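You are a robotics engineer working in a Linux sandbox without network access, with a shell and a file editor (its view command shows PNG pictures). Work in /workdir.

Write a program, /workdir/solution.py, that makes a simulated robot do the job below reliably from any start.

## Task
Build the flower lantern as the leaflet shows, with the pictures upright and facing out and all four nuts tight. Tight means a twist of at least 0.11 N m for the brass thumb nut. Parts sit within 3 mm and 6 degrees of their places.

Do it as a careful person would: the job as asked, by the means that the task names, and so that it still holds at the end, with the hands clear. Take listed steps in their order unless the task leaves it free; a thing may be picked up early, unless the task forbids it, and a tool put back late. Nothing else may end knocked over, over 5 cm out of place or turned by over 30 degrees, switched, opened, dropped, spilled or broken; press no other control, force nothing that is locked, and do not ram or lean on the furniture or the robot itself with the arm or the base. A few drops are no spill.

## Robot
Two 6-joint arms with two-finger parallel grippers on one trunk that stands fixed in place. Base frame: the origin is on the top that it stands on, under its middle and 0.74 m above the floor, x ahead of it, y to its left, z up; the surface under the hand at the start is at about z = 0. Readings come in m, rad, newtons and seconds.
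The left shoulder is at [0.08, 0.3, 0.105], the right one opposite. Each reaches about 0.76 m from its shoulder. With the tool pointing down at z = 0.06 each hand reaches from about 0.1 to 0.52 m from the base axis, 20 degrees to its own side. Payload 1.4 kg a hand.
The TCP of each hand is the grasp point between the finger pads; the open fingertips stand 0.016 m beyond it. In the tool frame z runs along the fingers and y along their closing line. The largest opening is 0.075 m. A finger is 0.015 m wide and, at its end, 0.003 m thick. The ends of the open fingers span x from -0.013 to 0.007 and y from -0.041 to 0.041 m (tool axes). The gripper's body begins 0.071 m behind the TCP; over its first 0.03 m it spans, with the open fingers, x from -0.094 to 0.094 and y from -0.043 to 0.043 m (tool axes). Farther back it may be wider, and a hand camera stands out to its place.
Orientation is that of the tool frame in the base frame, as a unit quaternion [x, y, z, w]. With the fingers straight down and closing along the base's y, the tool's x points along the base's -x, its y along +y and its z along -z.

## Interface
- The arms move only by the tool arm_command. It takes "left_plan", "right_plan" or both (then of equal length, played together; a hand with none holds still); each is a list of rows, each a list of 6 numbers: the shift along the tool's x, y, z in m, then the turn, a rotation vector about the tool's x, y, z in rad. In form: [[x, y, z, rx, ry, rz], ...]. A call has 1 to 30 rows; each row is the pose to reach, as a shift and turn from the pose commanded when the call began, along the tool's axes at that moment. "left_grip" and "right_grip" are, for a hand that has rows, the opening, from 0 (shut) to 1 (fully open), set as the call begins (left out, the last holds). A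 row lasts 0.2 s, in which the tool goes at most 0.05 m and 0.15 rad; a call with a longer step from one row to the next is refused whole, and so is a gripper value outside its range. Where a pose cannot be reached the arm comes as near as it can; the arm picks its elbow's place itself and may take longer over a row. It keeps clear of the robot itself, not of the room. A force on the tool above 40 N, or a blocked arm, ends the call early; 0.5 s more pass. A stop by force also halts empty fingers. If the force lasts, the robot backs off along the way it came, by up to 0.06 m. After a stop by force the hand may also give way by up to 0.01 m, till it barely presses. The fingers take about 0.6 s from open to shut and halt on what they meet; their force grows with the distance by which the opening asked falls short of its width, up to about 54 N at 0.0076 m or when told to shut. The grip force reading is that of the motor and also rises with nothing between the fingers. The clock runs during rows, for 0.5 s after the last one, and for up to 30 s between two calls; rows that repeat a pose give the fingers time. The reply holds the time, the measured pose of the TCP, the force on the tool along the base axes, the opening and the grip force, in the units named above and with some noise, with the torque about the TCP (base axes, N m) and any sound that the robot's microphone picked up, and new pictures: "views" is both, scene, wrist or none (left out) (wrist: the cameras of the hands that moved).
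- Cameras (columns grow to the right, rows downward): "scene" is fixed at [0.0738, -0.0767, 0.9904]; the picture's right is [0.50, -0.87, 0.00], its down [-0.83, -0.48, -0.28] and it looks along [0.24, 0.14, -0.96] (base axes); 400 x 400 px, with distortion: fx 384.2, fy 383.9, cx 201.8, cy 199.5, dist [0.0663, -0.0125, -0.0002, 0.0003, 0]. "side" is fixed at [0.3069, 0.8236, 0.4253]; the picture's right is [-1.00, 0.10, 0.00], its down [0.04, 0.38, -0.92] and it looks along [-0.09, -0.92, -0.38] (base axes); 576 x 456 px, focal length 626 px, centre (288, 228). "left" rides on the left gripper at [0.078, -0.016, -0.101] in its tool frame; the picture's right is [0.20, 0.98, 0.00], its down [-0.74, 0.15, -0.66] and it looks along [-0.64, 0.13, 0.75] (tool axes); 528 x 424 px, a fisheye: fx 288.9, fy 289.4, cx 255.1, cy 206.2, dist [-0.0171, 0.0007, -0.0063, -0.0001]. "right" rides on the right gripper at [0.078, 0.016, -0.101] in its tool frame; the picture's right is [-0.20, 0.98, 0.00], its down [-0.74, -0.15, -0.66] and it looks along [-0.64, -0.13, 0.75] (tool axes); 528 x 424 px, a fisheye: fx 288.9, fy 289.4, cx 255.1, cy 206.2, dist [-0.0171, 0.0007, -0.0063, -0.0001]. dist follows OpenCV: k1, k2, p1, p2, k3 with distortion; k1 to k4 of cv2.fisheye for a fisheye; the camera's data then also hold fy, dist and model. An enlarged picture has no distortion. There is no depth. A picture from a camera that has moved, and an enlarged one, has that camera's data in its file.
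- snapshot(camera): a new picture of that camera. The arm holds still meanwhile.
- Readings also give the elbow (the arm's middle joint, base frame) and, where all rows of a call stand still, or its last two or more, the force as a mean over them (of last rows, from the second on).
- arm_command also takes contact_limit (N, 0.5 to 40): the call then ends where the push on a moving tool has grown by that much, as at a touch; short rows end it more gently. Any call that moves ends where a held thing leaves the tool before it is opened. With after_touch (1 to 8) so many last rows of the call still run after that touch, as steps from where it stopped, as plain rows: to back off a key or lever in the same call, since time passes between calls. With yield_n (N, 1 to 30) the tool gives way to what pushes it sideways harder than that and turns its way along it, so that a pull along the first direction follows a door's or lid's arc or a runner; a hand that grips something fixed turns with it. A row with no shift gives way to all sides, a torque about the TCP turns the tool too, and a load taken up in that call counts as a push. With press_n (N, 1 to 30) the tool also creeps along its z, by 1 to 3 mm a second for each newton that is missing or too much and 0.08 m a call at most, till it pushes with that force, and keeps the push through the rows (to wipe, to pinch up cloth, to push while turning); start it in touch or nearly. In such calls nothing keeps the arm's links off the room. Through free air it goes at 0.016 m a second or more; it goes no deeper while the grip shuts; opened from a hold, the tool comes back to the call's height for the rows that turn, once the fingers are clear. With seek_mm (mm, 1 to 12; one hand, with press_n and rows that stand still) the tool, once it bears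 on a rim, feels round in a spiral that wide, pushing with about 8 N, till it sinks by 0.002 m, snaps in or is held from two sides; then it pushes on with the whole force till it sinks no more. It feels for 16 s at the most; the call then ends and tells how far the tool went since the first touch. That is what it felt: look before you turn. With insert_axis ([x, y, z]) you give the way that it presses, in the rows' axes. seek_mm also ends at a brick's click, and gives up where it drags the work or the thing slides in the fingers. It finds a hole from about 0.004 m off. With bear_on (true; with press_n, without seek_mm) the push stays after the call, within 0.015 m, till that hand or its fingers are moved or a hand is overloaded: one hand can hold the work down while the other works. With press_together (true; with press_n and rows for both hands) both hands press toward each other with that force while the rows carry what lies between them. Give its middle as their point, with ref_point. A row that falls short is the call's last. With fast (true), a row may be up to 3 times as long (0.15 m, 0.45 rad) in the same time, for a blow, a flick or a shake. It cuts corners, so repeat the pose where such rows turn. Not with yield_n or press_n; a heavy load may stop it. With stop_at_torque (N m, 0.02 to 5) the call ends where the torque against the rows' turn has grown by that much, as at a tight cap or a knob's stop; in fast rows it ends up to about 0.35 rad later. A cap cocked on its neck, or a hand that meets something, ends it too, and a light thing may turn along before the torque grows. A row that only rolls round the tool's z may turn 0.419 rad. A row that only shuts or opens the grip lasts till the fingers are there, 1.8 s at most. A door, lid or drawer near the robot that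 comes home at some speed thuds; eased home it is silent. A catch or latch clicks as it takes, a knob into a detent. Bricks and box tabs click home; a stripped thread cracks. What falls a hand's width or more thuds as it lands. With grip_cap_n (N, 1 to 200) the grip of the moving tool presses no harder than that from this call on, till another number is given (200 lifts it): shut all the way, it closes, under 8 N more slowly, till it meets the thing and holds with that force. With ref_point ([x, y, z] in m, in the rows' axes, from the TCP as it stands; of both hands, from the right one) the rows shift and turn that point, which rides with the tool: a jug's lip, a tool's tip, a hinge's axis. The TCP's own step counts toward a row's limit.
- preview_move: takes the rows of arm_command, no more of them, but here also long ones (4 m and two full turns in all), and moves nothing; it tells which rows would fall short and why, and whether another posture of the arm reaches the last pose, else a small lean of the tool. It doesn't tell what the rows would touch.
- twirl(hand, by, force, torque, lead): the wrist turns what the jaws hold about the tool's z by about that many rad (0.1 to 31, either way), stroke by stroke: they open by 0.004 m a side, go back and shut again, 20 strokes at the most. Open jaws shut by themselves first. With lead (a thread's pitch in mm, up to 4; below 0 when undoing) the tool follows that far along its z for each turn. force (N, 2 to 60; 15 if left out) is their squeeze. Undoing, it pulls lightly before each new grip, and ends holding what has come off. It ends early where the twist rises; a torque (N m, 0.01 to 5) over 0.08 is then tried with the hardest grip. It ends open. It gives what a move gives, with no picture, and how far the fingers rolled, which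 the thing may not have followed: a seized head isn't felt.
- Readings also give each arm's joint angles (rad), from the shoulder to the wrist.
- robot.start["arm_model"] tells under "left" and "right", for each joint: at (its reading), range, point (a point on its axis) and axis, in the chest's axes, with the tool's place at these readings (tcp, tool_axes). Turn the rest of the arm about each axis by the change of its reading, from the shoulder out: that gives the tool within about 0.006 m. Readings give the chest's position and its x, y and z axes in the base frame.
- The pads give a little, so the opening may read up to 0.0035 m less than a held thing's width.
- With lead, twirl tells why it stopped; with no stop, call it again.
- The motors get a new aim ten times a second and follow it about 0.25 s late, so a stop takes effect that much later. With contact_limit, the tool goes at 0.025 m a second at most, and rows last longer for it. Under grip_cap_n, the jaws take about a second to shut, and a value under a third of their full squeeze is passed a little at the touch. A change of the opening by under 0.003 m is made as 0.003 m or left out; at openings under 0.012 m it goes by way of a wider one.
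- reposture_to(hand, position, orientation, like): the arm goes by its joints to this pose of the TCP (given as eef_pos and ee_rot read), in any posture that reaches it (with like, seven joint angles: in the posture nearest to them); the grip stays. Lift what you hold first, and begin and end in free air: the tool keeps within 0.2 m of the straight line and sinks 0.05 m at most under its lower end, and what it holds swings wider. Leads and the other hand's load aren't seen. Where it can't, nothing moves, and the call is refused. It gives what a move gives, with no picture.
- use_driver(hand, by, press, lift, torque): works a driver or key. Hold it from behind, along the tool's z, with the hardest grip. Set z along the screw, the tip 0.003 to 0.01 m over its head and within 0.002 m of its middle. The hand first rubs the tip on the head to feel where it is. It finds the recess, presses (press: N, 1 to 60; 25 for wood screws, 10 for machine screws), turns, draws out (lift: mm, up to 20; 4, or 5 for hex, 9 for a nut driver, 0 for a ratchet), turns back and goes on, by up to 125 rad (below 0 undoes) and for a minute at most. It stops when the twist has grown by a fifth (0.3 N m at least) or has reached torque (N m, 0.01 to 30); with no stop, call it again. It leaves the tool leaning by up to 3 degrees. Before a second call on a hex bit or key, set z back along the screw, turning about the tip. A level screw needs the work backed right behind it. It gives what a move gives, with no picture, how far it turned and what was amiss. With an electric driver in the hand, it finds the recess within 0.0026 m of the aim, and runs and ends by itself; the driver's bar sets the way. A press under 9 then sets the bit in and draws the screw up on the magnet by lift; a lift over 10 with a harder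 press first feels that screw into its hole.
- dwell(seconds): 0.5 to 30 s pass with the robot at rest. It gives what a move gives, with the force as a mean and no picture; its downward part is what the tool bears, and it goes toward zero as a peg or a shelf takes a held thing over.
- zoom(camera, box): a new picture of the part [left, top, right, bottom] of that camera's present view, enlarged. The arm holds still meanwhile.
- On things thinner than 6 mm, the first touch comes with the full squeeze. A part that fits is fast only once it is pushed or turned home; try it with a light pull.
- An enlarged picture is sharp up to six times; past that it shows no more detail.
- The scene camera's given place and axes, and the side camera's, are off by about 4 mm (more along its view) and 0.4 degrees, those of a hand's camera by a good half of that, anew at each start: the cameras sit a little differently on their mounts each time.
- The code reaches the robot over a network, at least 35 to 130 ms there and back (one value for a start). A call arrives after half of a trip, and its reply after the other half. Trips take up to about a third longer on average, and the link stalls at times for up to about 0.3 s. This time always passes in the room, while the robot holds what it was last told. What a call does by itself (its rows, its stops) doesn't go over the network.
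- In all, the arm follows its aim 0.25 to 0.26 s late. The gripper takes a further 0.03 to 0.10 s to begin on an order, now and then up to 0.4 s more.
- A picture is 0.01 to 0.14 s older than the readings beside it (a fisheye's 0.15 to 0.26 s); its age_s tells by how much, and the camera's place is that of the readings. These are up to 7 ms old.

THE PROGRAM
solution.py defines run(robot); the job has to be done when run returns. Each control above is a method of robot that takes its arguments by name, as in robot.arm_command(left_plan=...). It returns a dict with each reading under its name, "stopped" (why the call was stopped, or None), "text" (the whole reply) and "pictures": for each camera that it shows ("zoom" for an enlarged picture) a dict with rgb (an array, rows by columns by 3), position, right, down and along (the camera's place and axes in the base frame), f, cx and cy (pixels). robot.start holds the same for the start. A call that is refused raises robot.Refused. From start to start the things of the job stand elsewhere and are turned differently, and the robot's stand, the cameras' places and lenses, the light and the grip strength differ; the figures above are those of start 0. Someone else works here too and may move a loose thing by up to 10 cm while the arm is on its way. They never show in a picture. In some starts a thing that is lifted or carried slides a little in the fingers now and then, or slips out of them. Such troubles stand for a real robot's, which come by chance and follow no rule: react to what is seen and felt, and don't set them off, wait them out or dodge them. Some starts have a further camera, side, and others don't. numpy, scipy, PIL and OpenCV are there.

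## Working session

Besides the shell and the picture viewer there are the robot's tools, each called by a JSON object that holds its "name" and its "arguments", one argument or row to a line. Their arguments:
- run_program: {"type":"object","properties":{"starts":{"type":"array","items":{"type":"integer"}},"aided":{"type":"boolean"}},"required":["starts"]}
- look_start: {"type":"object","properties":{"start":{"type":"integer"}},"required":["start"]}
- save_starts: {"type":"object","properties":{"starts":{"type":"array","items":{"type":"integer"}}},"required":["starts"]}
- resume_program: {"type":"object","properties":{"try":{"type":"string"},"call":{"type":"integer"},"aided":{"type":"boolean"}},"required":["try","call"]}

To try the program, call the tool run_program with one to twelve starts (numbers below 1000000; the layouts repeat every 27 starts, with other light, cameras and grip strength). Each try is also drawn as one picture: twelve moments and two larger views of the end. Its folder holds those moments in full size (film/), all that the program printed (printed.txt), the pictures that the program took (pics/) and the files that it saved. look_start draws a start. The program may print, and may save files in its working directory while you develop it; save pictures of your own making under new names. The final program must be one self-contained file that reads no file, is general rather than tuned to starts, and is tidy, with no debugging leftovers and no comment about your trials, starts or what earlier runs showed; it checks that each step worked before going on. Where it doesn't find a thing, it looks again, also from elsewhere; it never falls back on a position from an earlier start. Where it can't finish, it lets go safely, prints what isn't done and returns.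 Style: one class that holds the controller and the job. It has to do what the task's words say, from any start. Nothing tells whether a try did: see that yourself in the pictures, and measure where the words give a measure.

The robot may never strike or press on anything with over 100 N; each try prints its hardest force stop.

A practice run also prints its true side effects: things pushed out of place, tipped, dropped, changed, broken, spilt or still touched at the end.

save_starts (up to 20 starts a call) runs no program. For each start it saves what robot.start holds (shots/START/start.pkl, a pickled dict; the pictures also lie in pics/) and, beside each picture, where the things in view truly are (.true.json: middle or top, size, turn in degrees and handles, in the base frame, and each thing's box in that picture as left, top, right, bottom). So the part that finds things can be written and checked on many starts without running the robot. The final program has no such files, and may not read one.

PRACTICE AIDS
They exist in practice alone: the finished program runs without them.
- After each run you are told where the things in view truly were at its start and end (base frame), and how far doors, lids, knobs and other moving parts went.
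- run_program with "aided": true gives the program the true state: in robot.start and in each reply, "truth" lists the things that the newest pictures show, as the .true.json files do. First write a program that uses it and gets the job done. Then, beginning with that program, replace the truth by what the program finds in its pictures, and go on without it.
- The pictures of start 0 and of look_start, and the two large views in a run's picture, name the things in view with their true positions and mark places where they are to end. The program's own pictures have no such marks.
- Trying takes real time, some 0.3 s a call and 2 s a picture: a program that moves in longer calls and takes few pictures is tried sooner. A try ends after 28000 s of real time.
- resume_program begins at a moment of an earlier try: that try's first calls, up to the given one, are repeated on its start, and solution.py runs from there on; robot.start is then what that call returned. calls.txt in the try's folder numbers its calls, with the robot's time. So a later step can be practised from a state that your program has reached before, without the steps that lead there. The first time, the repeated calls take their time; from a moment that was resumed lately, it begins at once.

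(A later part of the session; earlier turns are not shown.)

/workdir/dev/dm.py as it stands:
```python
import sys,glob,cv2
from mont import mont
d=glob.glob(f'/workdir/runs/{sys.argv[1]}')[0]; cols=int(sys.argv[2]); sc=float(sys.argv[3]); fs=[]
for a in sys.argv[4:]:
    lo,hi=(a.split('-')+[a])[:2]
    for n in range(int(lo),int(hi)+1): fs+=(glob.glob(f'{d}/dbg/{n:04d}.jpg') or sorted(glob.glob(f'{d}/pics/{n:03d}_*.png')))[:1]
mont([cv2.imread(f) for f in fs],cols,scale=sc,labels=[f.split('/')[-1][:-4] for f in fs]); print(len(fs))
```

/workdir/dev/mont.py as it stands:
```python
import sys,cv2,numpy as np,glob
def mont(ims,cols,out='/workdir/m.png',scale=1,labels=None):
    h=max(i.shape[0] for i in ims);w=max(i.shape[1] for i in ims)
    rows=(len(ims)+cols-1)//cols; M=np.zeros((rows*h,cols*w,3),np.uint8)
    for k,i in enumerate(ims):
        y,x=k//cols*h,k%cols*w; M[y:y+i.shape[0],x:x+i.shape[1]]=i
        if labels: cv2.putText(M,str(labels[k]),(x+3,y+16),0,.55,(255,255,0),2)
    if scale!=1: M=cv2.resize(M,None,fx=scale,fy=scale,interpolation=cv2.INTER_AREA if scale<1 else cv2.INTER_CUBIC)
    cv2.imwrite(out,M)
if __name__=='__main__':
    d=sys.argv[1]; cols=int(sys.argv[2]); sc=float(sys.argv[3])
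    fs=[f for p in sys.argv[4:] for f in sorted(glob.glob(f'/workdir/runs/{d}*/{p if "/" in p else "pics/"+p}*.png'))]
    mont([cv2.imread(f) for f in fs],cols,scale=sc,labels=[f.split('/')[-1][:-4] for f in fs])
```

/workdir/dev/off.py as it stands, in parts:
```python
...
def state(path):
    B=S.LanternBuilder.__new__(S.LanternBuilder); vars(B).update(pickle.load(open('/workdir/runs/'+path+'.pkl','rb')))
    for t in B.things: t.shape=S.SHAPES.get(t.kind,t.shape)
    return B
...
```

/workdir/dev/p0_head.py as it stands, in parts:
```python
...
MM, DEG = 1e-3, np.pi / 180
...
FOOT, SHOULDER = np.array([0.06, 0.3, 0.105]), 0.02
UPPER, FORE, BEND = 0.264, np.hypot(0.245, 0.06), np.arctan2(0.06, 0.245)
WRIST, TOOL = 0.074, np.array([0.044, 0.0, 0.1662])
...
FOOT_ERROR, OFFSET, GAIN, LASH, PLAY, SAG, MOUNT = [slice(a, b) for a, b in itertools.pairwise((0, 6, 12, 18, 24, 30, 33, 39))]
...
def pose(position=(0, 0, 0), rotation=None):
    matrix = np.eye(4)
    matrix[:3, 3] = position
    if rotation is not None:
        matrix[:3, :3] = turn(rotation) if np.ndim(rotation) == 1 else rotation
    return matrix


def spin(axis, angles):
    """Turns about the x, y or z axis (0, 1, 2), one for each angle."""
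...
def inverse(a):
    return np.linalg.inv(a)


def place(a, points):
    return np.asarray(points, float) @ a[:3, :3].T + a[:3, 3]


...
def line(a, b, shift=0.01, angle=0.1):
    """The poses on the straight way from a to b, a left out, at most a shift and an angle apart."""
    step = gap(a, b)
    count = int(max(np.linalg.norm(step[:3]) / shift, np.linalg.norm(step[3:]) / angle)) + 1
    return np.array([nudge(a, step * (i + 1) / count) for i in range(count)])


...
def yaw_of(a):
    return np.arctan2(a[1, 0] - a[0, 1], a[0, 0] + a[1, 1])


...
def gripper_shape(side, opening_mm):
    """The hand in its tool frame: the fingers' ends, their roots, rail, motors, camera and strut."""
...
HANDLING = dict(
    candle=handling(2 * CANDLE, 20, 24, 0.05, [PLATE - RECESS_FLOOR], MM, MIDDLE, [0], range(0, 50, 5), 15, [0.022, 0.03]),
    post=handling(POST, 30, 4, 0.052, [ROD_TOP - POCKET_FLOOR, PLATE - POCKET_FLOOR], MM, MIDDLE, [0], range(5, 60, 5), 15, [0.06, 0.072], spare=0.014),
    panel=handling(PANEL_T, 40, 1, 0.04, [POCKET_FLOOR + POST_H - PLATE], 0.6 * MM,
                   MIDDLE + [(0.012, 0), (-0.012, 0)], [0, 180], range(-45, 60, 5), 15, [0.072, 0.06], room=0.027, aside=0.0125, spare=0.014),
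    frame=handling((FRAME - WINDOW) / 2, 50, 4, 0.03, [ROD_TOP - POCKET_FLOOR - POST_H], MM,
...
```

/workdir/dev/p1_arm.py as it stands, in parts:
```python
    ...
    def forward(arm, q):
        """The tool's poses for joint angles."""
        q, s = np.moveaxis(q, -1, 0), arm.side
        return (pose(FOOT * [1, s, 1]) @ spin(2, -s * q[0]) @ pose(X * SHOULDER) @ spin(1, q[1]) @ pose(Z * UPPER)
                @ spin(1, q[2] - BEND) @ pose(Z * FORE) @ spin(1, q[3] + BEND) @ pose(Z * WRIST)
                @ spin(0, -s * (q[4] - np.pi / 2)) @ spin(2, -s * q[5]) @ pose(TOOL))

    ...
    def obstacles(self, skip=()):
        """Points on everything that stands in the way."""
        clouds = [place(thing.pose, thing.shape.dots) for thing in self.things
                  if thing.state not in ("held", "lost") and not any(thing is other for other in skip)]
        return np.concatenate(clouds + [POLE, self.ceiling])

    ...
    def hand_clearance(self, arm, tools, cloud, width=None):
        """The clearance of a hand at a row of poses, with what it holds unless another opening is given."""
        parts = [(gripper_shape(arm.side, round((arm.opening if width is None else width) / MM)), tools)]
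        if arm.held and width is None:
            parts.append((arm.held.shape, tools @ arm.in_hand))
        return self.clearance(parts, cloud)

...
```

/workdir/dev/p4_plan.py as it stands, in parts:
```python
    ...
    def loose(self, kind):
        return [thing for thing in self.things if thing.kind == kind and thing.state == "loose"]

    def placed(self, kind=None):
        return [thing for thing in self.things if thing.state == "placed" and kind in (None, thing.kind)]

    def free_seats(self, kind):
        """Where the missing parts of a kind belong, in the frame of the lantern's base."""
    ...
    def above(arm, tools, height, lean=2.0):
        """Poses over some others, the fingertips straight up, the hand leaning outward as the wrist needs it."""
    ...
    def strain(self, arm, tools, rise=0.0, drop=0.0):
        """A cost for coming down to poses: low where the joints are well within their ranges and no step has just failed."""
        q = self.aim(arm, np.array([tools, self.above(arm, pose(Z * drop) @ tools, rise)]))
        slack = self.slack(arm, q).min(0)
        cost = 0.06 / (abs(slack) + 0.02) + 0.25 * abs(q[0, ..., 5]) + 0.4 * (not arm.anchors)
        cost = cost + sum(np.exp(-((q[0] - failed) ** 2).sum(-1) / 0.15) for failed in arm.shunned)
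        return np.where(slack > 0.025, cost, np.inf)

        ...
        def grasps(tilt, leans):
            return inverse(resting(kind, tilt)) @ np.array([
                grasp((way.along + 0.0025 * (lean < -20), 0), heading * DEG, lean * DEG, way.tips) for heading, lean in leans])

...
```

```bash
cd /workdir/runs && for s in 170 189 145 149 163; do echo == $s; grep "TWIST\|STEERED\|STOPPED\|TEXT\|TROUBLE\|not settled" 034_start$s/log.txt | cut -c1-170; done
```

```text
== 170
[87 172s 326r] TROUBLE dropped for a test advance:1890 install:1588
[373 480s 1159r]    STEERED [ 0.54  3.19 -0.07]mm [-0.    0.01  2.43]deg
[442 548s 1361r]    STEERED [ 1.35  0.81 -0.01]mm [-0.02  0.07  2.42]deg
[495 606s 1539r]    STEERED [-3.4   0.12  0.03]mm [ 0.01  0.01  2.13]deg
[543 660s 1676r] TROUBLE dropped for a test advance:1890 install:1588
[664 828s 2159r]    TWIST 0.256 [ 0.   -0.34 -2.37  5.75 13.63 15.93 18.09 19.04 21.98 22.74 25.64]
[774 1038s 2745r]    TWIST 0.223 [ 0.   -0.64 14.58 14.29  8.84  8.25  0.91 10.41 17.02 22.28 21.38]
[778 1044s 2755r] TROUBLE the nut is not where it was advance:1890 install:1584 take:1380
[876 1213s 3142r]    TWIST 0.244 [  0.     0.5    4.12   7.07  16.06  17.27  17.81  19.15  21.55  21.69  24.42]
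[968 1352s 3431r]    TWIST 0.197 [  0.     0.8   11.7   12.95  15.83  18.45  19.68  18.04]
== 189
[45 80s 160r] TROUBLE dropped for a test advance:1890 install:1588
[57 97s 185r] TROUBLE the candle is not where it was advance:1879 set_aside:1476 take:1380
[68 113s 212r] TROUBLE the candle is not where it was advance:1879 set_aside:1476 take:1380
[79 128s 239r] TROUBLE the candle is not where it was advance:1879 set_aside:1476 take:1380
[439 537s 1366r]    STEERED [-1.67 -0.89 -0.13]mm [ 0.04  0.   -2.96]deg
[484 592s 1506r] TROUBLE dropped for a test advance:1890 install:1588
[585 751s 1958r]    TWIST 0.163 [  0.     1.71  15.26  16.34  10.44]
[598 765s 1996r]    TWIST 0.177 [  0.     0.41  14.86  17.71  17.17   9.43]
[676 919s 2415r]    TWIST 0.162 [  0.     0.6   16.16  15.55  12.6 ]
[686 928s 2451r]    TWIST 0.219 [  0.     2.16  18.94  21.89  19.27]
[782 1075s 2873r]    TWIST 0.233 [ 0.   -1.74  4.03 -0.02 -2.03  7.64 13.51 14.83 19.35 20.32 23.33]
[885 1228s 3206r]    TWIST 0.197 [ 0.   -0.1  13.72 17.33 19.68 18.68]
== 145
[270 349s 899r]    STEERED [ 2.41 -1.19 -0.03]mm [-0.    0.06  3.3 ]deg
[322 406s 1091r]    STEERED [ 0.88 -3.39 -0.03]mm [-0.01  0.06  3.47]deg
[387 475s 1292r]    STEERED [-3.58  0.44  0.01]mm [-0.02 -0.    3.03]deg
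[565 734s 2044r]    TWIST 0.199 [ 0.   -0.68 11.56  8.35  8.31  4.07  0.13  7.51 13.7  18.51 19.87]
[636 876s 2421r]    TWIST 0.2 [  0.     0.73  17.57  19.45  19.98  19.48  16.42]
[717 1007s 2791r]    TWIST 0.208 [  0.     0.25   8.16   7.41   1.81   0.42   0.96  11.64  16.15  18.74  20.84]
[795 1180s 3198r]    TWIST 0.16 [  0.     1.1   16.    12.85]
[811 1194s 3243r]    TWIST 0.205 [  0.     2.34  13.43  11.25   5.39   2.36   0.12   7.94  18.04  20.5   20.08]
== 149
[312 393s 987r]    STEERED [-0.2  -0.56 -0.1 ]mm [-0.06 -0.02  1.49]deg
[421 511s 1360r]    STEERED [-3.07  1.56  0.  ]mm [-0.02 -0.01  1.85]deg
[493 588s 1562r]    STEERED [ 5.37 -6.18  0.07]mm [ 0.07 -0.01 -0.65]deg
[555 711s 2020r] TROUBLE the lantern is not where it was advance:1874 fasten:1855 screw:1640 view_lantern:1320
[586 770s 2149r]    TWIST 0.175 [ 0.   -1.11 15.96 17.54 14.09]
[602 785s 2200r]    TWIST 0.265 [ 0.   -1.07 -1.73  4.93 14.33 19.43 22.03 26.48]
[672 908s 2530r]    TWIST 0.159 [ 0.   -0.81 13.54 15.91 15.71 11.51]
[686 922s 2579r]    TWIST 0.232 [ 0.   -1.8  12.04 19.44 19.33 23.21 20.37]
[771 1053s 2963r]    TWIST 0.241 [ 0.    0.29 10.62  9.41  6.14 -1.63  6.18 16.65 17.55 20.43 24.07]
[792 1075s 3044r]    STEERED [ 0.09 -2.33 -0.02]mm [-0.   -0.02  0.34]deg
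[865 1204s 3304r]    TWIST 0.242 [  0.     0.53  10.43   9.46   3.61   5.13  12.04  16.13  20.07  24.2 ]
== 163
[322 410s 1052r]    STEERED [ 1.46  3.56  0.01]mm [-0.04  0.04  3.18]deg
[379 472s 1231r]    STEERED [ 2.01 -1.85  0.08]mm [-0.04  0.07  3.57]deg
[443 541s 1448r]    STEERED [-3.57 -0.28  0.06]mm [-0.01 -0.01  2.18]deg
[527 628s 1684r]    STEERED [ 4.29 -0.2   0.08]mm [-0.03 -0.01  0.07]deg
[617 789s 2178r]    TWIST 0.25 [ 0.   -0.39 19.71 25.04]
[703 923s 2530r]    TWIST 0.073 [ 0.    1.6   7.25  6.32  4.31  5.67  5.06  5.6   4.82  4.07  3.31]
[721 950s 2602r]    TWIST 0.245 [  0.     0.83   6.16  19.35  24.48]
[741 970s 2691r]    STEERED [ 1.11  2.19  0.  ]mm [ 0.05  0.    0.97]deg
[766 999s 2750r]    not settled
[842 1118s 3056r] STOPPED arm_command stopped in row 7 (right hand): the held thing left the tool; the commanded pose is now the measured one
[842 1118s 3056r]    TEXT stopped in row 7 (right hand): the held thing left the tool; the commanded pose is now the measured one
[861 1140s 3102r]    TWIST 0.238 [  0.     0.43  13.97   9.99   7.35   2.35  12.96  18.95  22.23  23.85]
[886 1163s 3202r]    STEERED [ 2.62  2.07  0.06]mm [ 0.03 -0.    1.21]deg
[984 1312s 3499r]    TWIST 0.236 [ 0.   -4.15  1.    6.11 12.75 18.27 17.79 23.6 ]
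```

```bash
cd /workdir/dev && grep "TROUBLE\|STOPPED\|TEXT\|calibrated\|==" ../runs/034_start168/log.txt | head -14 | cut -c1-330; cat off.py | head -40; cat > t41.py <<'EOF'
from off import *
B=state('034_start168/state225')
p=B.loose('post')[0]; how=HANDLING['post']
ends=(B.base.pose@B.free_seats('post')[:,None]@how.turns).reshape(-1,4,4); starts=p.pose@how.turns
print(p.pose[:3,3],ends[0][:3,3])
cloud=B.obstacles([p])
for arm in B.arms.values():
    print(arm.name, arm.anchors, len(arm.shunned), arm.error[OFFSET]/DEG)
    take=B.strain(arm,starts@how.grasps[:,None],how.rise); give=B.strain(arm,ends@how.grasps[:,None],drop=how.drop)
    for g in range(len(how.grasps)):
        if np.isfinite(take[g]).any() or np.isfinite(give[g]).any():
            cr=[B.hand_clearance(arm,np.r_[[t],line(t,B.above(arm,t,how.rise),.012)],cloud,how.gape)*1e3 for t in starts@how.grasps[g]]
            cg=[B.hand_clearance(arm,np.r_[[t],line(t,pose(Z*how.drop)@t,.012)],cloud,how.gape)*1e3 for t in ends@how.grasps[g]]
            print(g,take[g],np.array(cr).round(),give[g],np.array(cg).round())
EOF
python3 t41.py
```

```text
[31 42s 67r] calibrated right foot [ 3.74  4.17 -2.98]mm [ 0.02 -1.02  0.01]deg off [-0.23  0.34  0.78  2.11  0.41 -1.69] mount [ 0.78 -0.98 -0.43]mm [-0.18  0.14  0.02]deg sd [ 0.87  0.86  0.56] lash [-0.07 -0.02 -0.03 -0.02 -0.07 -0.03]
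[32 66s 138r]    TEXT right hand out of reach, approached as far as the arm can: row 17 (row 17: the arm would meet the other arm; short by 0.029 m and 0.035 rad)
[33 66s 139r] TROUBLE the right hand was stopped on its way survey:1836 explore:1077 scan:1045 travel:705
[34 67s 140r]    TEXT right hand out of reach, approached as far as the arm can: row 2 (row 2: the arm would meet the other arm; short by 0.013 m and 0.087 rad)
[36 69s 141r]    TEXT right hand out of reach, approached as far as the arm can: row 2 (row 2: the arm would meet the other arm; short by 0.012 m and 0.087 rad)
[46 81s 165r] == INSTALL candle right at [ 476.38 -166.67    9.14] lean 25 cost 0.9
[89 127s 282r] == INSTALL post right at [ 260.23  221.11    8.96] lean 45 cost 2.0
[121 164s 389r] == INSTALL post left at [ 388.04  220.86    8.99] lean 25 cost 2.0
[143 205s 444r] calibrated left foot [12.72  8.5  -7.17]mm [ 0.17 -1.22  0.03]deg off [-0.07  0.41  0.44  3.35 -2.63  4.13] mount [ 0.02 -0.19 -0.54]mm [ 0.2   0.02 -0.13]deg sd [ 0.63  0.61  0.49] lash [-0.01  0.04 -0.03 -0.03 -0.04  0.04]
[175 242s 545r] == INSTALL post left at [ 452.15  221.08    8.93] lean 30 cost 1.2
[225 294s 715r] TROUBLE no post can be brought to its place advance:1891
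[226 298s 719r] TROUBLE no post can be brought to its place advance:1891
[227 300s 721r] TROUBLE no post can be brought to its place advance:1891
[228 301s 723r] TROUBLE no post can be brought to its place advance:1891
"offline helpers"
import sys,pickle,glob,numpy as np,cv2,types,time
from mont import mont
np.set_printoptions(precision=2,suppress=True,linewidth=200)
def build(*files):
    m=types.ModuleType('sol'); exec(compile(''.join(open('/workdir/dev/'+f).read() for f in files),'sol','exec'),m.__dict__); return m
def logpics(run):
    for e in pickle.load(open(glob.glob(f'/workdir/runs/{run}/log.pkl')[0],'rb')):
        if 'pic' in e: yield e,dict(e['pic'],rgb=cv2.imdecode(e['pic']['rgb'],1))
def draw(B,view,items,up=1):
    im=np.clip(view.rgb*1.3,0,255).astype(np.uint8)[...,::-1].copy()
    if up!=1: im=cv2.resize(im,None,fx=up,fy=up,interpolation=cv2.INTER_CUBIC)
    for edges,at,bl in items:
        l=B.outline(view,edges,at,bl)
        if not l.shows.any(): continue
        o,c=B.match(view,l,2.)
        for p,n,ok in zip((l.pixels[l.shows]+.5)*up-.5,l.normals[l.shows],(c>.4)&(abs(o)<1.3)):
            t=n[::-1]*[1,-1]*1.5
            cv2.line(im,tuple(((p-t)*16).astype(int)),tuple(((p+t)*16).astype(int)),(255,255,0) if ok else (0,0,255),1,cv2.LINE_AA,4)
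    return im[::-1,::-1].copy() if view.camera in ('left','right') else im
import json,os
PARTS=sorted(f for f in os.listdir('/workdir/dev') if f[0]=='p' and f[1].isdigit() and f[2]=='_')
S=build(*PARTS,'truth.py'); globals().update({k:v for k,v in vars(S).items() if k[0]!='_'})
def truth_of(s): return [t for f in glob.glob(f'/workdir/shots/{s}/pics/*.true.json') for t in json.load(open(f))['things']]
def fake(s):
    d=pickle.load(open(f'/workdir/shots/{s}/start.pkl','rb')); B=S.LanternBuilder(types.SimpleNamespace(start=d))
    B.things=things_from_truth(B,truth_of(s)); B.mat=mat_from(B.things); B.base=next(t for t in B.things if t.kind=='base'); return B
LAYOUTS=[s for s in range(27) if s!=15]
def state(path):
    B=S.LanternBuilder.__new__(S.LanternBuilder); vars(B).update(pickle.load(open('/workdir/runs/'+path+'.pkl','rb')))
    for t in B.things: t.shape=S.SHAPES.get(t.kind,t.shape)
    return B
def picview(run,n,camera='left'):
    calls=[int(l.split()[0]) for l in open(f'/workdir/runs/{run}/calls.txt') if l.split()[-1]=='zoom']
    fs=sorted(glob.glob(f'/workdir/runs/{run}/pics/*_zoom.png'),key=lambda f:int(f.split('/')[-1].split('_')[0])); f=fs[calls.index(n)+len(fs)-len(calls)]
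    j=json.load(open(f[:-4]+'.json')); j['rgb']=cv2.imread(f)[...,::-1]
    return S.LanternBuilder.make_view(camera,j)
[0.26 0.27 0.02] [0.45 0.08 0.03]
left 22 0 [-0.    0.43  0.7   3.08 -2.65  4.13]
10 [0.81  inf  inf  inf] [ -47.  -80. -156.  -98.] [ inf 1.04  inf  inf] [13. 13. 13. -5.]
11 [1.15  inf  inf  inf] [ -48.  -81. -157.  -99.] [inf inf inf inf] [13. 13. 13.  1.]
12 [0.52  inf  inf  inf] [ -40.  -77. -170. -100.] [ inf 0.38  inf  inf] [ 13.  13.  13. -15.]
13 [0.61  inf  inf  inf] [ -47.  -78. -171. -101.] [inf 0.5 inf inf] [13. 13. 13. -9.]
14 [0.43  inf  inf  inf] [ -45.  -75. -183. -101.] [ inf 0.29  inf  inf] [ 13.  13.  13. -25.]
15 [0.45  inf  inf  inf] [ -41.  -76. -184. -102.] [ inf 0.32  inf  inf] [ 13.  13.  13. -19.]
16 [0.41  inf  inf  inf] [ -44.  -73. -195. -102.] [0.63 0.25  inf  inf] [ 13.  13.  13. -33.]
17 [0.4 inf inf inf] [ -44.  -74. -196. -103.] [0.94 0.26  inf  inf] [ 13.  13.  13. -27.]
18 [0.43  inf  inf  inf] [ -33.  -71. -204. -103.] [0.48 0.24  inf  inf] [ 10.  10.  13. -40.]
19 [0.4 inf inf inf] [ -30.  -72. -205. -104.] [0.55 0.24  inf  inf] [ 13.  13.  13. -34.]
20 [0.44  inf  inf  inf] [ -19.  -69. -212. -103.] [0.42 0.23  inf  inf] [  3.   4.  13. -47.]
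21 [0.41  inf  inf  inf] [ -21.  -70. -213. -104.] [0.45 0.23  inf  inf] [ 11.  11.  13. -41.]
right 23 0 [-0.33  0.41  0.44  2.32  0.37 -1.68]
20 [inf inf inf inf] [ -19.  -69. -212. -103.] [ inf 0.36  inf  inf] [  3.   4.  13. -49.]
21 [inf inf inf inf] [ -21.  -70. -213. -104.] [ inf 0.53  inf  inf] [ 11.  11.  13. -43.]
```

```bash
cd /workdir/dev && awk -F'[][ ]' '$2<=47' ../runs/034_start168/log.txt | grep -v "   grid" | cut -c1-170 | grep -v "fit panel\|fit nut\|fit roof\|fit candle" | head -70; head -40 ../runs/034_start168/calls.txt | cut -c1-100 | tail -16
```

```text
[10 19s 31r] anchor by edges right False [ 0.  0.  0.]
[13 22s 36r] anchor by edges right True [-3.97 -1.49 -1.31]
[16 26s 41r] anchor by edges right True [ 3.86 -0.57 -3.6 ]
[31 42s 67r] calibrated right foot [ 3.74  4.17 -2.98]mm [ 0.02 -1.02  0.01]deg off [-0.23  0.34  0.78  2.11  0.41 -1.69] mount [ 0.78 -0.98 -0.43]mm [-0.18  0.14  0.02]d
[31 42s 67r] explored right 7
[31 42s 69r]    fit base lost [ 0.01  1.86 -0.04]mm [ 0.01 -0.01  4.56]deg share 0.85 1256
[31 42s 70r] FOUND base[ 402  124    9]t0 T[-3.  -0.2 -0.5] tilt 0.0/0
[31 42s 73r]    fit post lost [-1.91 -4.91 -0.07]mm [ 0.01 -0.01  0.22]deg share 0.75 632
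[31 42s 73r]    fit post lost [-1.95 -4.91 -0.06]mm [  0.    -0.   -29.58]deg share 0.75 632
[31 42s 74r]    fit post lost [-1.77 -4.89 -0.04]mm [  0.01   0.    29.24]deg share 0.75 584
[31 42s 74r] FOUND post[ 260  221    9]t0 T[-2.8  1.1 -0. ] tilt 0.0/0
[31 42s 75r]    fit post lost [-2.6   4.64  2.58]mm [-4.82 -6.26 -2.56]deg share 0.46 351
[31 42s 75r] FOUND post[ 255  268   21]t95 T[ -5.1  98.4 -43.6] tilt 94.7/0
[31 42s 76r]    fit post lost [ 2.15  3.08 -0.07]mm [ 0.   -0.    0.02]deg share 0.64 651
[31 42s 76r]    fit post lost [ 1.59 -1.73  0.02]mm [-0.   -0.01  9.35]deg share 0.48 474
[31 42s 77r]    fit post lost [-0.55  1.08 -0.05]mm [-0.   -0.    8.97]deg share 0.57 592
[31 42s 77r] FOUND post[ 452  221    9]t0 T[-2.9 -0.9 -0.1] tilt 0.0/0
[31 42s 78r]    fit post lost [ 2.04  2.86 -0.01]mm [ 0.   -0.01 -0.15]deg share 0.72 534
[31 42s 78r]    fit post lost [-1.03 -2.74  0.03]mm [ 0.    0.    7.26]deg share 0.44 410
[31 42s 78r]    fit post lost [ 1.02  0.56  0.04]mm [ 0.    0.01 -8.55]deg share 0.51 453
[31 42s 79r] FOUND post[ 388  221    9]t0 T[-3.  -0.1 -0. ] tilt 0.0/0
[31 42s 89r] FOUND panel[ 451  321    9]t0 T[-2.5 -1.4  0.5] tilt 3.0/3
[31 42s 94r] FOUND panel[ 324  321    9]t0 T[-1.6 -0.3  0.5] tilt 3.0/3
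[31 42s 98r]    fit frame lost [-2.04 -1.8  -0.17]mm [ 0.06  0.09  0.06]deg share 0.88 869
[31 42s 99r] FOUND frame[416 -64  18]t0 T[-5.  -0.8 -0.2] tilt 0.1/0
[31 42s 104r] FOUND candle[ 476 -167    9]t0 T[-5.6 -0.7 -0.4] tilt 0.0/0
[31 42s 108r] FOUND roof[ 227 -129    9]t0 T[-5.   1.1 -0.6] tilt 0.0/0
[31 42s 111r] FOUND nut[278 -54   9]t0 T[-5.   0.2  0. ] tilt 0.0/0
[31 42s 115r] FOUND nut[304 -14   9]t0 T[-4.1  0.   0.1] tilt 0.0/0
[31 42s 117r] FOUND nut[ 261   24    9]t0 T[-4.1  1.   0.1] tilt 0.0/0
[31 42s 119r] FOUND nut[ 308   23    9]t0 T[-4.  -0.1  0.1] tilt 0.0/0
[32 66s 138r]    TEXT right hand out of reach, approached as far as the arm can: row 17 (row 17: the arm would meet the other arm; short by 0.029 m and 0.035 rad)
[33 66s 139r] TROUBLE the right hand was stopped on its way survey:1836 explore:1077 scan:1045 travel:705
[34 67s 140r]    TEXT right hand out of reach, approached as far as the arm can: row 2 (row 2: the arm would meet the other arm; short by 0.013 m and 0.087 rad)
[35 68s 140r] STATE saved {'arm_command': 57, 'snapshot': 3, 'zoom': 15, 'reposture_to': 1} cpu 26
[36 69s 141r]    TEXT right hand out of reach, approached as far as the arm can: row 2 (row 2: the arm would meet the other arm; short by 0.012 m and 0.087 rad)
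[40 71s 147r] explored right 1
[43 76s 154r] explored right 2
[43 76s 155r] FOUND panel[ 388  321    9]t0 T[-1.7 -0.4  0.4] tilt 3.0/3
[46 81s 163r] explored right 3
[46 81s 165r] FOUND panel[ 260  321    9]t0 T[-1.8  0.7  0.6] tilt 3.0/3
[46 81s 165r] SURVEYED lost: []
[46 81s 165r] STATE saved {'arm_command': 68, 'snapshot': 3, 'zoom': 20, 'reposture_to': 1} cpu 33
[46 81s 165r] == INSTALL candle right at [ 476.38 -166.67    9.14] lean 25 cost 0.9
25 36.2 s zoom
26 38.0 s arm_command
27 38.4 s zoom
28 38.5 s zoom
29 42.4 s arm_command
30 42.8 s zoom
31 42.9 s zoom
32 65.5 s arm_command
33 66.7 s arm_command
34 67.5 s reposture_to
35 68.6 s arm_command
36 71.2 s arm_command
37 71.5 s zoom
38 71.7 s zoom
39 75.5 s arm_command
40 75.9 s zoom
```

```bash
cd /workdir/dev && cat > t42.py <<'EOF'
from off import *
B=state('034_start168/state35')
a=B.arms['right']; l=B.arms['left']
print(a.q,l.q); T=B.forward(a,a.q); print(T); 
def links(arm,q):
    s=arm.side; A=pose(FOOT*[1,s,1])@spin(2,-s*q[0])@pose(X*SHOULDER)@spin(1,q[1]); E=A@pose(Z*UPPER); W=E@spin(1,q[2]-BEND)@pose(Z*FORE); V=W@spin(1,q[3]+BEND)@pose(Z*WRIST)
    return np.array([A[:3,3],E[:3,3],W[:3,3],V[:3,3],B.forward(arm,q)[:3,3]])
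print(links(l,l.q)); print(links(a,a.q))
L=links(l,l.q); pts=np.concatenate([np.linspace(p,q,20) for p,q in zip(np.r_[[FOOT*[1,1,0]],L],L)])
sh=gripper_shape(-1,75); loc=np.c_[place(inverse(T),pts),np.ones(len(pts))].T
print([round((p@loc).max(0).min(),3) for p in sh.solids], pts[np.argmin(np.min([(p@loc).max(0) for p in sh.solids],0))])
print(B.forward(a,a.shunned[0]) if a.shunned else None)
EOF
python3 t42.py; grep -h "would meet\|out of reach" ../runs/*/log.txt | cut -c1-200 | head
```

```text
[1.42 0.57 0.81 1.3  1.7  0.88] [-1.2  -0.5   1.6   1.39  1.57 -0.01]
[[-0.83 -0.51  0.2   0.12]
 [-0.4   0.81  0.42  0.17]
 [-0.38  0.27 -0.89  0.2 ]
 [ 0.    0.    0.    1.  ]]
[[0.07 0.32 0.1 ]
 [0.02 0.2  0.34]
 [0.09 0.38 0.5 ]
 [0.11 0.42 0.44]
 [0.13 0.48 0.28]]
[[ 0.06 -0.28  0.1 ]
 [ 0.09 -0.14  0.33]
 [ 0.12  0.09  0.43]
 [ 0.13  0.12  0.37]
 [ 0.12  0.17  0.2 ]]
[np.float64(0.061), np.float64(0.148), np.float64(0.048), np.float64(0.149), np.float64(0.069), np.float64(0.1), np.float64(0.047), np.float64(0.079), np.float64(0.097)] [0.02 0.2  0.34]
[[-0.84 -0.51  0.2   0.12]
 [-0.4   0.82  0.42  0.17]
 [-0.37  0.27 -0.89  0.2 ]
 [ 0.    0.    0.    1.  ]]
[32 66s 138r]    TEXT right hand out of reach, approached as far as the arm can: row 17 (row 17: the arm would meet the other arm; short by 0.029 m and 0.035 rad)
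[34 67s 140r]    TEXT right hand out of reach, approached as far as the arm can: row 2 (row 2: the arm would meet the other arm; short by 0.013 m and 0.087 rad)
[36 69s 141r]    TEXT right hand out of reach, approached as far as the arm can: row 2 (row 2: the arm would meet the other arm; short by 0.012 m and 0.087 rad)
```

```bash
cd /workdir/runs && awk -F'[][ ]' '$2>=520 && $2<=562' 034_start149/log.txt | grep -v "STATE" | cut -c1-200 | head -60; echo; awk -F'[][ ]' '$2>=776 && $2<=790' 034_start170/log.txt | grep "RELOC\|FOUND\|==" | cut -c1-200
```

```text
[521 625s 1658r]    swing shut 11 3.4s twist 0.020 open 16.8 dq [  2.65 -12.98   9.7   -3.41   6.51   4.01] off [ 0.49  1.91  0.36] q [ 0.16  0.08  1.59  1.41  1.58  1.96]
[522 629s 1665r]    swing open 11 3.4s twist 0.021 open 30.0 dq [-2.45 -4.76  1.84 -0.46 -0.04 -4.26] off [ 0.04 -1.79  0.22] q [ 0.41  0.08  1.59  1.41  1.58 -1.97]
[523 632s 1695r]    swing shut 11 3.5s twist 0.042 open 16.3 dq [  1.55 -10.56   6.94  -5.97   2.87   8.31] off [-0.94  1.71  0.16] q [ 0.16  0.08  1.59  1.41  1.58  1.95]
[524 636s 1701r]    swing open 11 3.4s twist 0.021 open 30.2 dq [-6.8  -7.02  1.9   1.67 -2.33 -4.11] off [ 0.3  -0.75 -0.31] q [ 0.42  0.08  1.59  1.4   1.59 -1.97]
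[525 640s 1732r]    swing shut 11 4.0s twist 0.001 open 16.1 dq [  1.24 -10.53   3.31  -7.76  -4.8   -0.26] off [-1.4   0.35 -1.07] q [ 0.16  0.08  1.6   1.41  1.59  1.96]
[526 643s 1738r]    swing open 11 3.3s twist 0.020 open 30.0 dq [-6.54 -5.75  1.04 -2.98 -0.61 -3.92] off [-0.95 -1.29 -0.32] q [ 0.42  0.08  1.59  1.41  1.58 -1.97]
[528 643s 1740r]    grid right [ 0.44  0.91 -0.29]mm [ 0.12  0.1   0.15]deg 1.0 sd [ 0.57  0.37  0.36]
[528 643s 1740r]    fit frame placed [-1.56  1.51  0.16]mm [ 0.   -0.02  0.45]deg share 0.91 92
[528 643s 1740r]    fit base loose [ 0.35 -0.27 -0.08]mm [ 0.02  0.04 -0.57]deg share 0.47 36
[528 643s 1740r]    fit nut placed [ 0.29 -0.97 -0.59]mm [ 0.05  0.02 -0.01]deg share 0.91 152
[528 643s 1740r]    nut True [-1.01  0.05  3.  ]mm 
[530 648s 1764r]    swing shut 11 3.4s twist 0.035 open 16.8 dq [  4.85 -10.21   2.6   -1.26   3.08   7.01] off [-0.32  0.3  -0.89] q [ 0.16  0.07  1.61  1.4   1.58  1.96]
[531 651s 1770r]    swing open 11 3.4s twist 0.007 open 30.0 dq [-2.83 -7.84  2.67 -1.05  3.9  -1.41] off [ 0.03 -1.16 -0.61] q [ 0.41  0.08  1.6   1.4   1.58 -1.97]
[532 655s 1800r]    swing shut 11 3.6s twist 0.021 open 16.8 dq [ 5.04 -6.51  0.12  0.63  0.45  4.28] off [-0.45  0.41 -0.41] q [ 0.16  0.07  1.61  1.4   1.58  1.96]
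[533 658s 1807r]    swing open 11 3.4s twist 0.011 open 30.7 dq [-1.6  -4.94  0.3  -3.1   0.55 -2.26] off [-0.66 -2.44 -0.3 ] q [ 0.41  0.07  1.6   1.4   1.58 -1.97]
[534 662s 1844r]    swing shut 11 3.5s twist 0.041 open 16.3 dq [ 4.7  -5.66 -0.83  0.08  2.83  8.18] off [-1.14  0.65 -0.4 ] q [ 0.16  0.07  1.61  1.39  1.58  1.95]
[535 665s 1850r]    swing open 11 3.4s twist 0.078 open 30.2 dq [-10.48  -8.5    5.81  -3.87  -2.53 -15.53] off [-0.63 -0.05  0.21] q [ 0.42  0.08  1.6   1.4   1.59 -1.96]
[537 665s 1852r]    grid right [ 0.11  0.4  -0.38]mm [ 0.02  0.13  0.05]deg 1.0 sd [ 0.58  0.36  0.37]
[537 665s 1853r]    fit frame placed [-0.66  0.29  0.05]mm [ 0.01 -0.01  0.67]deg share 0.87 90
[537 665s 1853r]    fit base loose [ 0.21 -0.11 -0.08]mm [ 0.02  0.03 -0.44]deg share 0.49 39
[537 665s 1853r]    fit nut placed [ 0.2  -0.99 -0.15]mm [ 0.04  0.03 -0.01]deg share 0.85 152
[537 665s 1853r]    nut True [-1.    0.14  1.25]mm 
[539 670s 1879r]    swing shut 11 3.4s twist 0.019 open 16.1 dq [ 2.03 -2.44 -1.12  2.51  4.52  3.81] off [-0.78  0.71  0.5 ] q [ 0.16  0.06  1.62  1.39  1.58  1.96]
[540 674s 1885r]    swing open 11 3.4s twist 0.019 open 30.0 dq [-4.94 -9.78  4.06 -1.54  1.15 -3.8 ] off [ 0.23 -0.78 -0.7 ] q [ 0.42  0.08  1.61  1.39  1.58 -1.97]
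[541 677s 1912r]    swing shut 11 3.5s twist 0.005 open 16.8 dq [-2.21 -7.04  0.31  2.98  0.22  0.94] off [-0.39  2.47 -0.5 ] q [ 0.17  0.07  1.62  1.39  1.59  1.96]
[542 681s 1918r]    swing open 11 3.4s twist 0.046 open 29.8 dq [-8.35 -4.48 -3.12  3.08 -1.05 -9.15] off [-0.75 -0.61 -0.93] q [ 0.42  0.07  1.62  1.39  1.59 -1.97]
[543 684s 1941r]    swing shut 11 3.5s twist 0.047 open 16.8 dq [  0.64 -12.64   5.15  -5.42   0.51   9.31] off [-1.2   1.61 -0.98] q [ 0.16  0.07  1.62  1.39  1.59  1.95]
[544 688s 1945r]    swing open 11 3.2s twist 0.002 open 29.8 dq [-0.72 -7.17  4.36 -1.47 -0.52  0.32] off [ 0.81 -2.25  0.26] q [ 0.41  0.07  1.61  1.39  1.59 -1.97]
[546 688s 1947r]    grid right [ 0.07  1.1   0.99]mm [-0.09 -0.01  0.21]deg 1.0 sd [ 0.57  0.38  0.37]
[546 688s 1948r]    fit frame placed [-0.54  0.24 -0.06]mm [ 0.    0.01  0.32]deg share 0.86 90
[546 688s 1948r]    fit base loose [ 0.08 -0.02 -0.07]mm [ 0.01  0.02 -0.42]deg share 0.49 39
[546 688s 1948r]    fit nut placed [ 0.09 -0.6   0.1 ]mm [ 0.02  0.01 -0.  ]deg share 0.61 158
[546 688s 1948r]    nut True [-0.6   0.11  0.1 ]mm 
[548 693s 1966r]    swing shut 11 3.6s twist 0.058 open 17.0 dq [-1.5  -6.58  0.01 11.34  2.79 11.56] off [ 1.14  2.51 -0.32] q [ 0.17  0.06  1.63  1.38  1.58  1.95]
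[549 696s 1973r]    swing open 11 3.3s twist 0.038 open 30.0 dq [-4.75 -6.48  3.49 -3.83 -2.19 -7.55] off [-0.45 -1.74  0.13] q [ 0.42  0.07  1.61  1.39  1.59 -1.97]
[550 701s 1992r]    swing shut 11 4.2s twist 0.065 open 16.1 dq [-1.63 -5.46  0.03 11.58 -3.39 12.99] off [ 1.13  2.08 -0.14] q [ 0.17  0.06  1.62  1.38  1.59  1.95]
[551 704s 1997r]    swing open 11 3.4s twist 0.035 open 30.0 dq [-3.89 -5.77  3.01 -2.63  0.16 -6.98] off [-0.27 -1.79  0.21] q [ 0.42  0.07  1.61  1.39  1.58 -1.97]
[552 707s 2012r]    swing shut 11 3.4s twist 0.032 open 16.6 dq [ 0.46 -4.31 -0.22  4.18 -1.3   6.42] off [-0.36  1.6   0.11] q [ 0.16  0.06  1.62  1.38  1.59  1.95]
[553 711s 2017r]    swing open 11 3.4s twist 0.036 open 30.5 dq [-6.1  -4.53 -2.49  3.   -1.42 -7.27] off [-0.37 -1.26 -0.78] q [ 0.42  0.07  1.62  1.38  1.59 -1.97]
[555 711s 2019r]    grid right [ 0.65  0.2  -0.46]mm [ 0.1   0.05  0.04]deg 1.0 sd [ 0.41  0.36  0.2 ]
[555 711s 2019r]    fit frame placed [ 0.78 -0.64 -0.  ]mm [ 0.    0.   -0.68]deg share 0.05 92
[555 711s 2019r]    fit frame placed [ 7.39  8.2  -0.  ]mm [-0.    0.    0.65]deg share 0.09 101
[555 711s 2020r]    fit frame placed [  6.68  15.5    0.01]mm [-0.   -0.   -9.69]deg share 0.14 90
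[555 711s 2020r]    fit base loose [-5.04 -1.14  0.01]mm [ 0.   -0.01  4.16]deg share 0.09 56
[555 711s 2020r]    fit base loose [-1.54 21.99 -0.01]mm [-0.01 -0.   10.77]deg share 0.17 54
[555 711s 2020r]    fit base loose [-18.35  25.56   0.01]mm [-0.   -0.   16.28]deg share 0.27 78
[555 711s 2020r] TROUBLE the lantern is not where it was advance:1874 fasten:1855 screw:1640 view_lantern:1320
[560 721s 2032r]    grid right [ 0.02 -0.09  0.15]mm [ 0.07  0.14 -0.03]deg 1.0 sd [ 0.32  0.25  0.23]
[560 721s 2032r] explored right 1

[778 1044s 2755r] RELOCATED False nut[ 340 -413   18]t90 T[  5.9  93.9   2.1] tilt 90.0/0
[786 1054s 2768r] FOUND nut[ 342 -503    9]t0 T[  7.7  11.1   0. ] tilt 0.0/0
[786 1054s 2769r] == INSTALL nut right at [ 341.73 -502.94    9.  ] lean 10 cost 2.7
[789 1059s 2776r] RELOCATED True nut[ 342 -503    9]t0 T[  7.7  10.7   0.1] tilt 0.0/0
```

```bash
cd /workdir/runs && awk -F'[][ ]' '$2>=555 && $2<=604' 034_start149/log.txt | grep -v "STATE\|grid" | cut -c1-170 | head -40; cd ../dev; python3 - <<'EOF'
from off import *
import glob
for f in sorted(glob.glob('/workdir/runs/034_start149/state*.pkl'),key=lambda f:int(f.split('state')[-1][:-4])):
    n=int(f.split('state')[-1][:-4])
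    if 480<n<700:
        B=state(f[len('/workdir/runs/'):-4]); print(n,B.base.pose[:2,3]*1e3,yaw_of(B.base.pose)/DEG,[t.pose[:2,3]*1e3 for t in B.placed('nut')])
EOF
python3 dm.py 034_start149 4 0.6 545 546 554 555
```

```text
[555 711s 2019r]    fit frame placed [ 0.78 -0.64 -0.  ]mm [ 0.    0.   -0.68]deg share 0.05 92
[555 711s 2019r]    fit frame placed [ 7.39  8.2  -0.  ]mm [-0.    0.    0.65]deg share 0.09 101
[555 711s 2020r]    fit frame placed [  6.68  15.5    0.01]mm [-0.   -0.   -9.69]deg share 0.14 90
[555 711s 2020r]    fit base loose [-5.04 -1.14  0.01]mm [ 0.   -0.01  4.16]deg share 0.09 56
[555 711s 2020r]    fit base loose [-1.54 21.99 -0.01]mm [-0.01 -0.   10.77]deg share 0.17 54
[555 711s 2020r]    fit base loose [-18.35  25.56   0.01]mm [-0.   -0.   16.28]deg share 0.27 78
[555 711s 2020r] TROUBLE the lantern is not where it was advance:1874 fasten:1855 screw:1640 view_lantern:1320
[560 721s 2032r] explored right 1
[563 726s 2039r] explored right 2
[563 726s 2039r]    fit base lost [ 5.38 -1.59  0.03]mm [ 0.01  0.01 -3.06]deg share 0.71 224
[566 730s 2046r] explored right 3
[566 730s 2046r]    fit base lost [ 5.38 -1.59  0.03]mm [ 0.01  0.01 -3.06]deg share 0.71 223
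[566 730s 2047r] FOUND base[ 395 -276    9]t0 T[ 5.  -1.8 -0.5] tilt 0.0/0
[566 730s 2047r] SURVEYED lost: []
[569 733s 2051r]    fit frame placed [ 0.15  0.88 -0.15]mm [ 0.01 -0.01 -0.06]deg share 0.88 164
[569 733s 2051r]    fit base loose [-0.1  -0.61  0.03]mm [ 0.   -0.01  0.12]deg share 0.78 97
[569 733s 2051r]    fit nut placed [-0.19 -0.31  0.4 ]mm [ 0.02 -0.02  0.  ]deg share 0.87 152
[569 733s 2051r]    nut True [-0.37  0.02  0.4 ]mm 
[571 744s 2072r]    swing shut 11 3.6s twist 0.036 open 16.8 dq [ 0.49 -7.3   0.21 14.03  3.38  7.2 ] off [ 1.98  2.69 -0.34] q [ 0.17  0.07  1.62  1.38  1.58  1.95]
[572 747s 2077r]    swing open 11 3.4s twist 0.027 open 30.7 dq [-6.21 -5.75  1.91 -3.24 -1.26 -5.46] off [-0.76 -1.13 -0.06] q [ 0.43  0.08  1.61  1.39  1.58 -1.97]
[573 751s 2092r]    swing shut 11 3.6s twist 0.032 open 16.8 dq [ 3.45 -6.71  2.57 12.41 -1.88  6.32] off [ 2.6   0.91  0.27] q [ 0.17  0.07  1.61  1.38  1.59  1.96]
[574 754s 2097r]    swing open 11 3.4s twist 0.022 open 29.8 dq [ -3.28 -10.35   6.93  -5.12   1.17  -4.41] off [ 0.26 -1.52 -0.1 ] q [ 0.42  0.08  1.6   1.4   1.58 -1.97
[575 758s 2113r]    swing shut 11 3.7s twist 0.042 open 16.8 dq [ 1.17 -7.38  1.45  8.66 -1.17  8.33] off [ 1.19  1.68 -0.24] q [ 0.17  0.07  1.61  1.38  1.58  1.95]
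[576 761s 2118r]    swing open 11 3.3s twist 0.036 open 29.8 dq [-4.29 -2.05 -4.11  1.69 -3.22 -7.11] off [-0.63 -2.26 -0.41] q [ 0.42  0.07  1.61  1.39  1.59 -1.97]
[578 761s 2120r]    fit frame placed [ 0.82  1.49 -0.08]mm [-0.01 -0.02 -1.67]deg share 0.75 106
[578 761s 2120r]    fit base loose [-0.01 -0.68  0.01]mm [ 0.03 -0.    0.16]deg share 0.52 54
[578 761s 2120r]    fit nut placed [ 0.22 -0.56  0.33]mm [ 0.02  0.02  0.  ]deg share 0.76 156
[578 761s 2120r]    nut True [-0.38 -0.47  0.33]mm 
[586 770s 2149r]    TWIST 0.175 [ 0.   -1.11 15.96 17.54 14.09]
[588 770s 2151r]    fit frame placed [-0.25  0.92 -0.17]mm [ 0.   -0.01 -0.07]deg share 0.66 95
[588 770s 2151r]    fit base loose [ 0.02 -0.96 -0.08]mm [ 0.08  0.01  0.16]deg share 0.49 53
[588 770s 2151r]    fit nut placed [ 0.39 -0.26  0.06]mm [ 0.04  0.02  0.  ]deg share 0.87 152
[588 770s 2151r]    nut True [-0.03 -0.47  0.39]mm 
[602 785s 2200r]    TWIST 0.265 [ 0.   -1.07 -1.73  4.93 14.33 19.43 22.03 26.48]
[603 786s 2202r] == INSTALL nut right at [ 274.02 -358.55    8.99] lean 10 cost 2.7
493 [ 434.39 -244.92] 109.24897368226445 []
517 [ 434.47 -245.35] 109.35179651050551 [array([ 376.87, -217.94])]
556 [ 432.4  -243.59] 109.38136004571551 [array([ 375.05, -216.08])]
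566 [ 394.99 -275.76] 61.9383027204451 [array([ 376.47, -214.9 ])]
603 [ 395.7  -274.73] 60.56988751428856 [array([ 379.04, -213.87])]
625 [ 395.88 -274.85] 59.72094828344463 [array([ 412.3 , -336.35]), array([ 380.11, -213.66])]
687 [ 395.87 -274.84] 60.98466173723505 [array([ 413.16, -336.57]), array([ 378.71, -213.95])]
4
```

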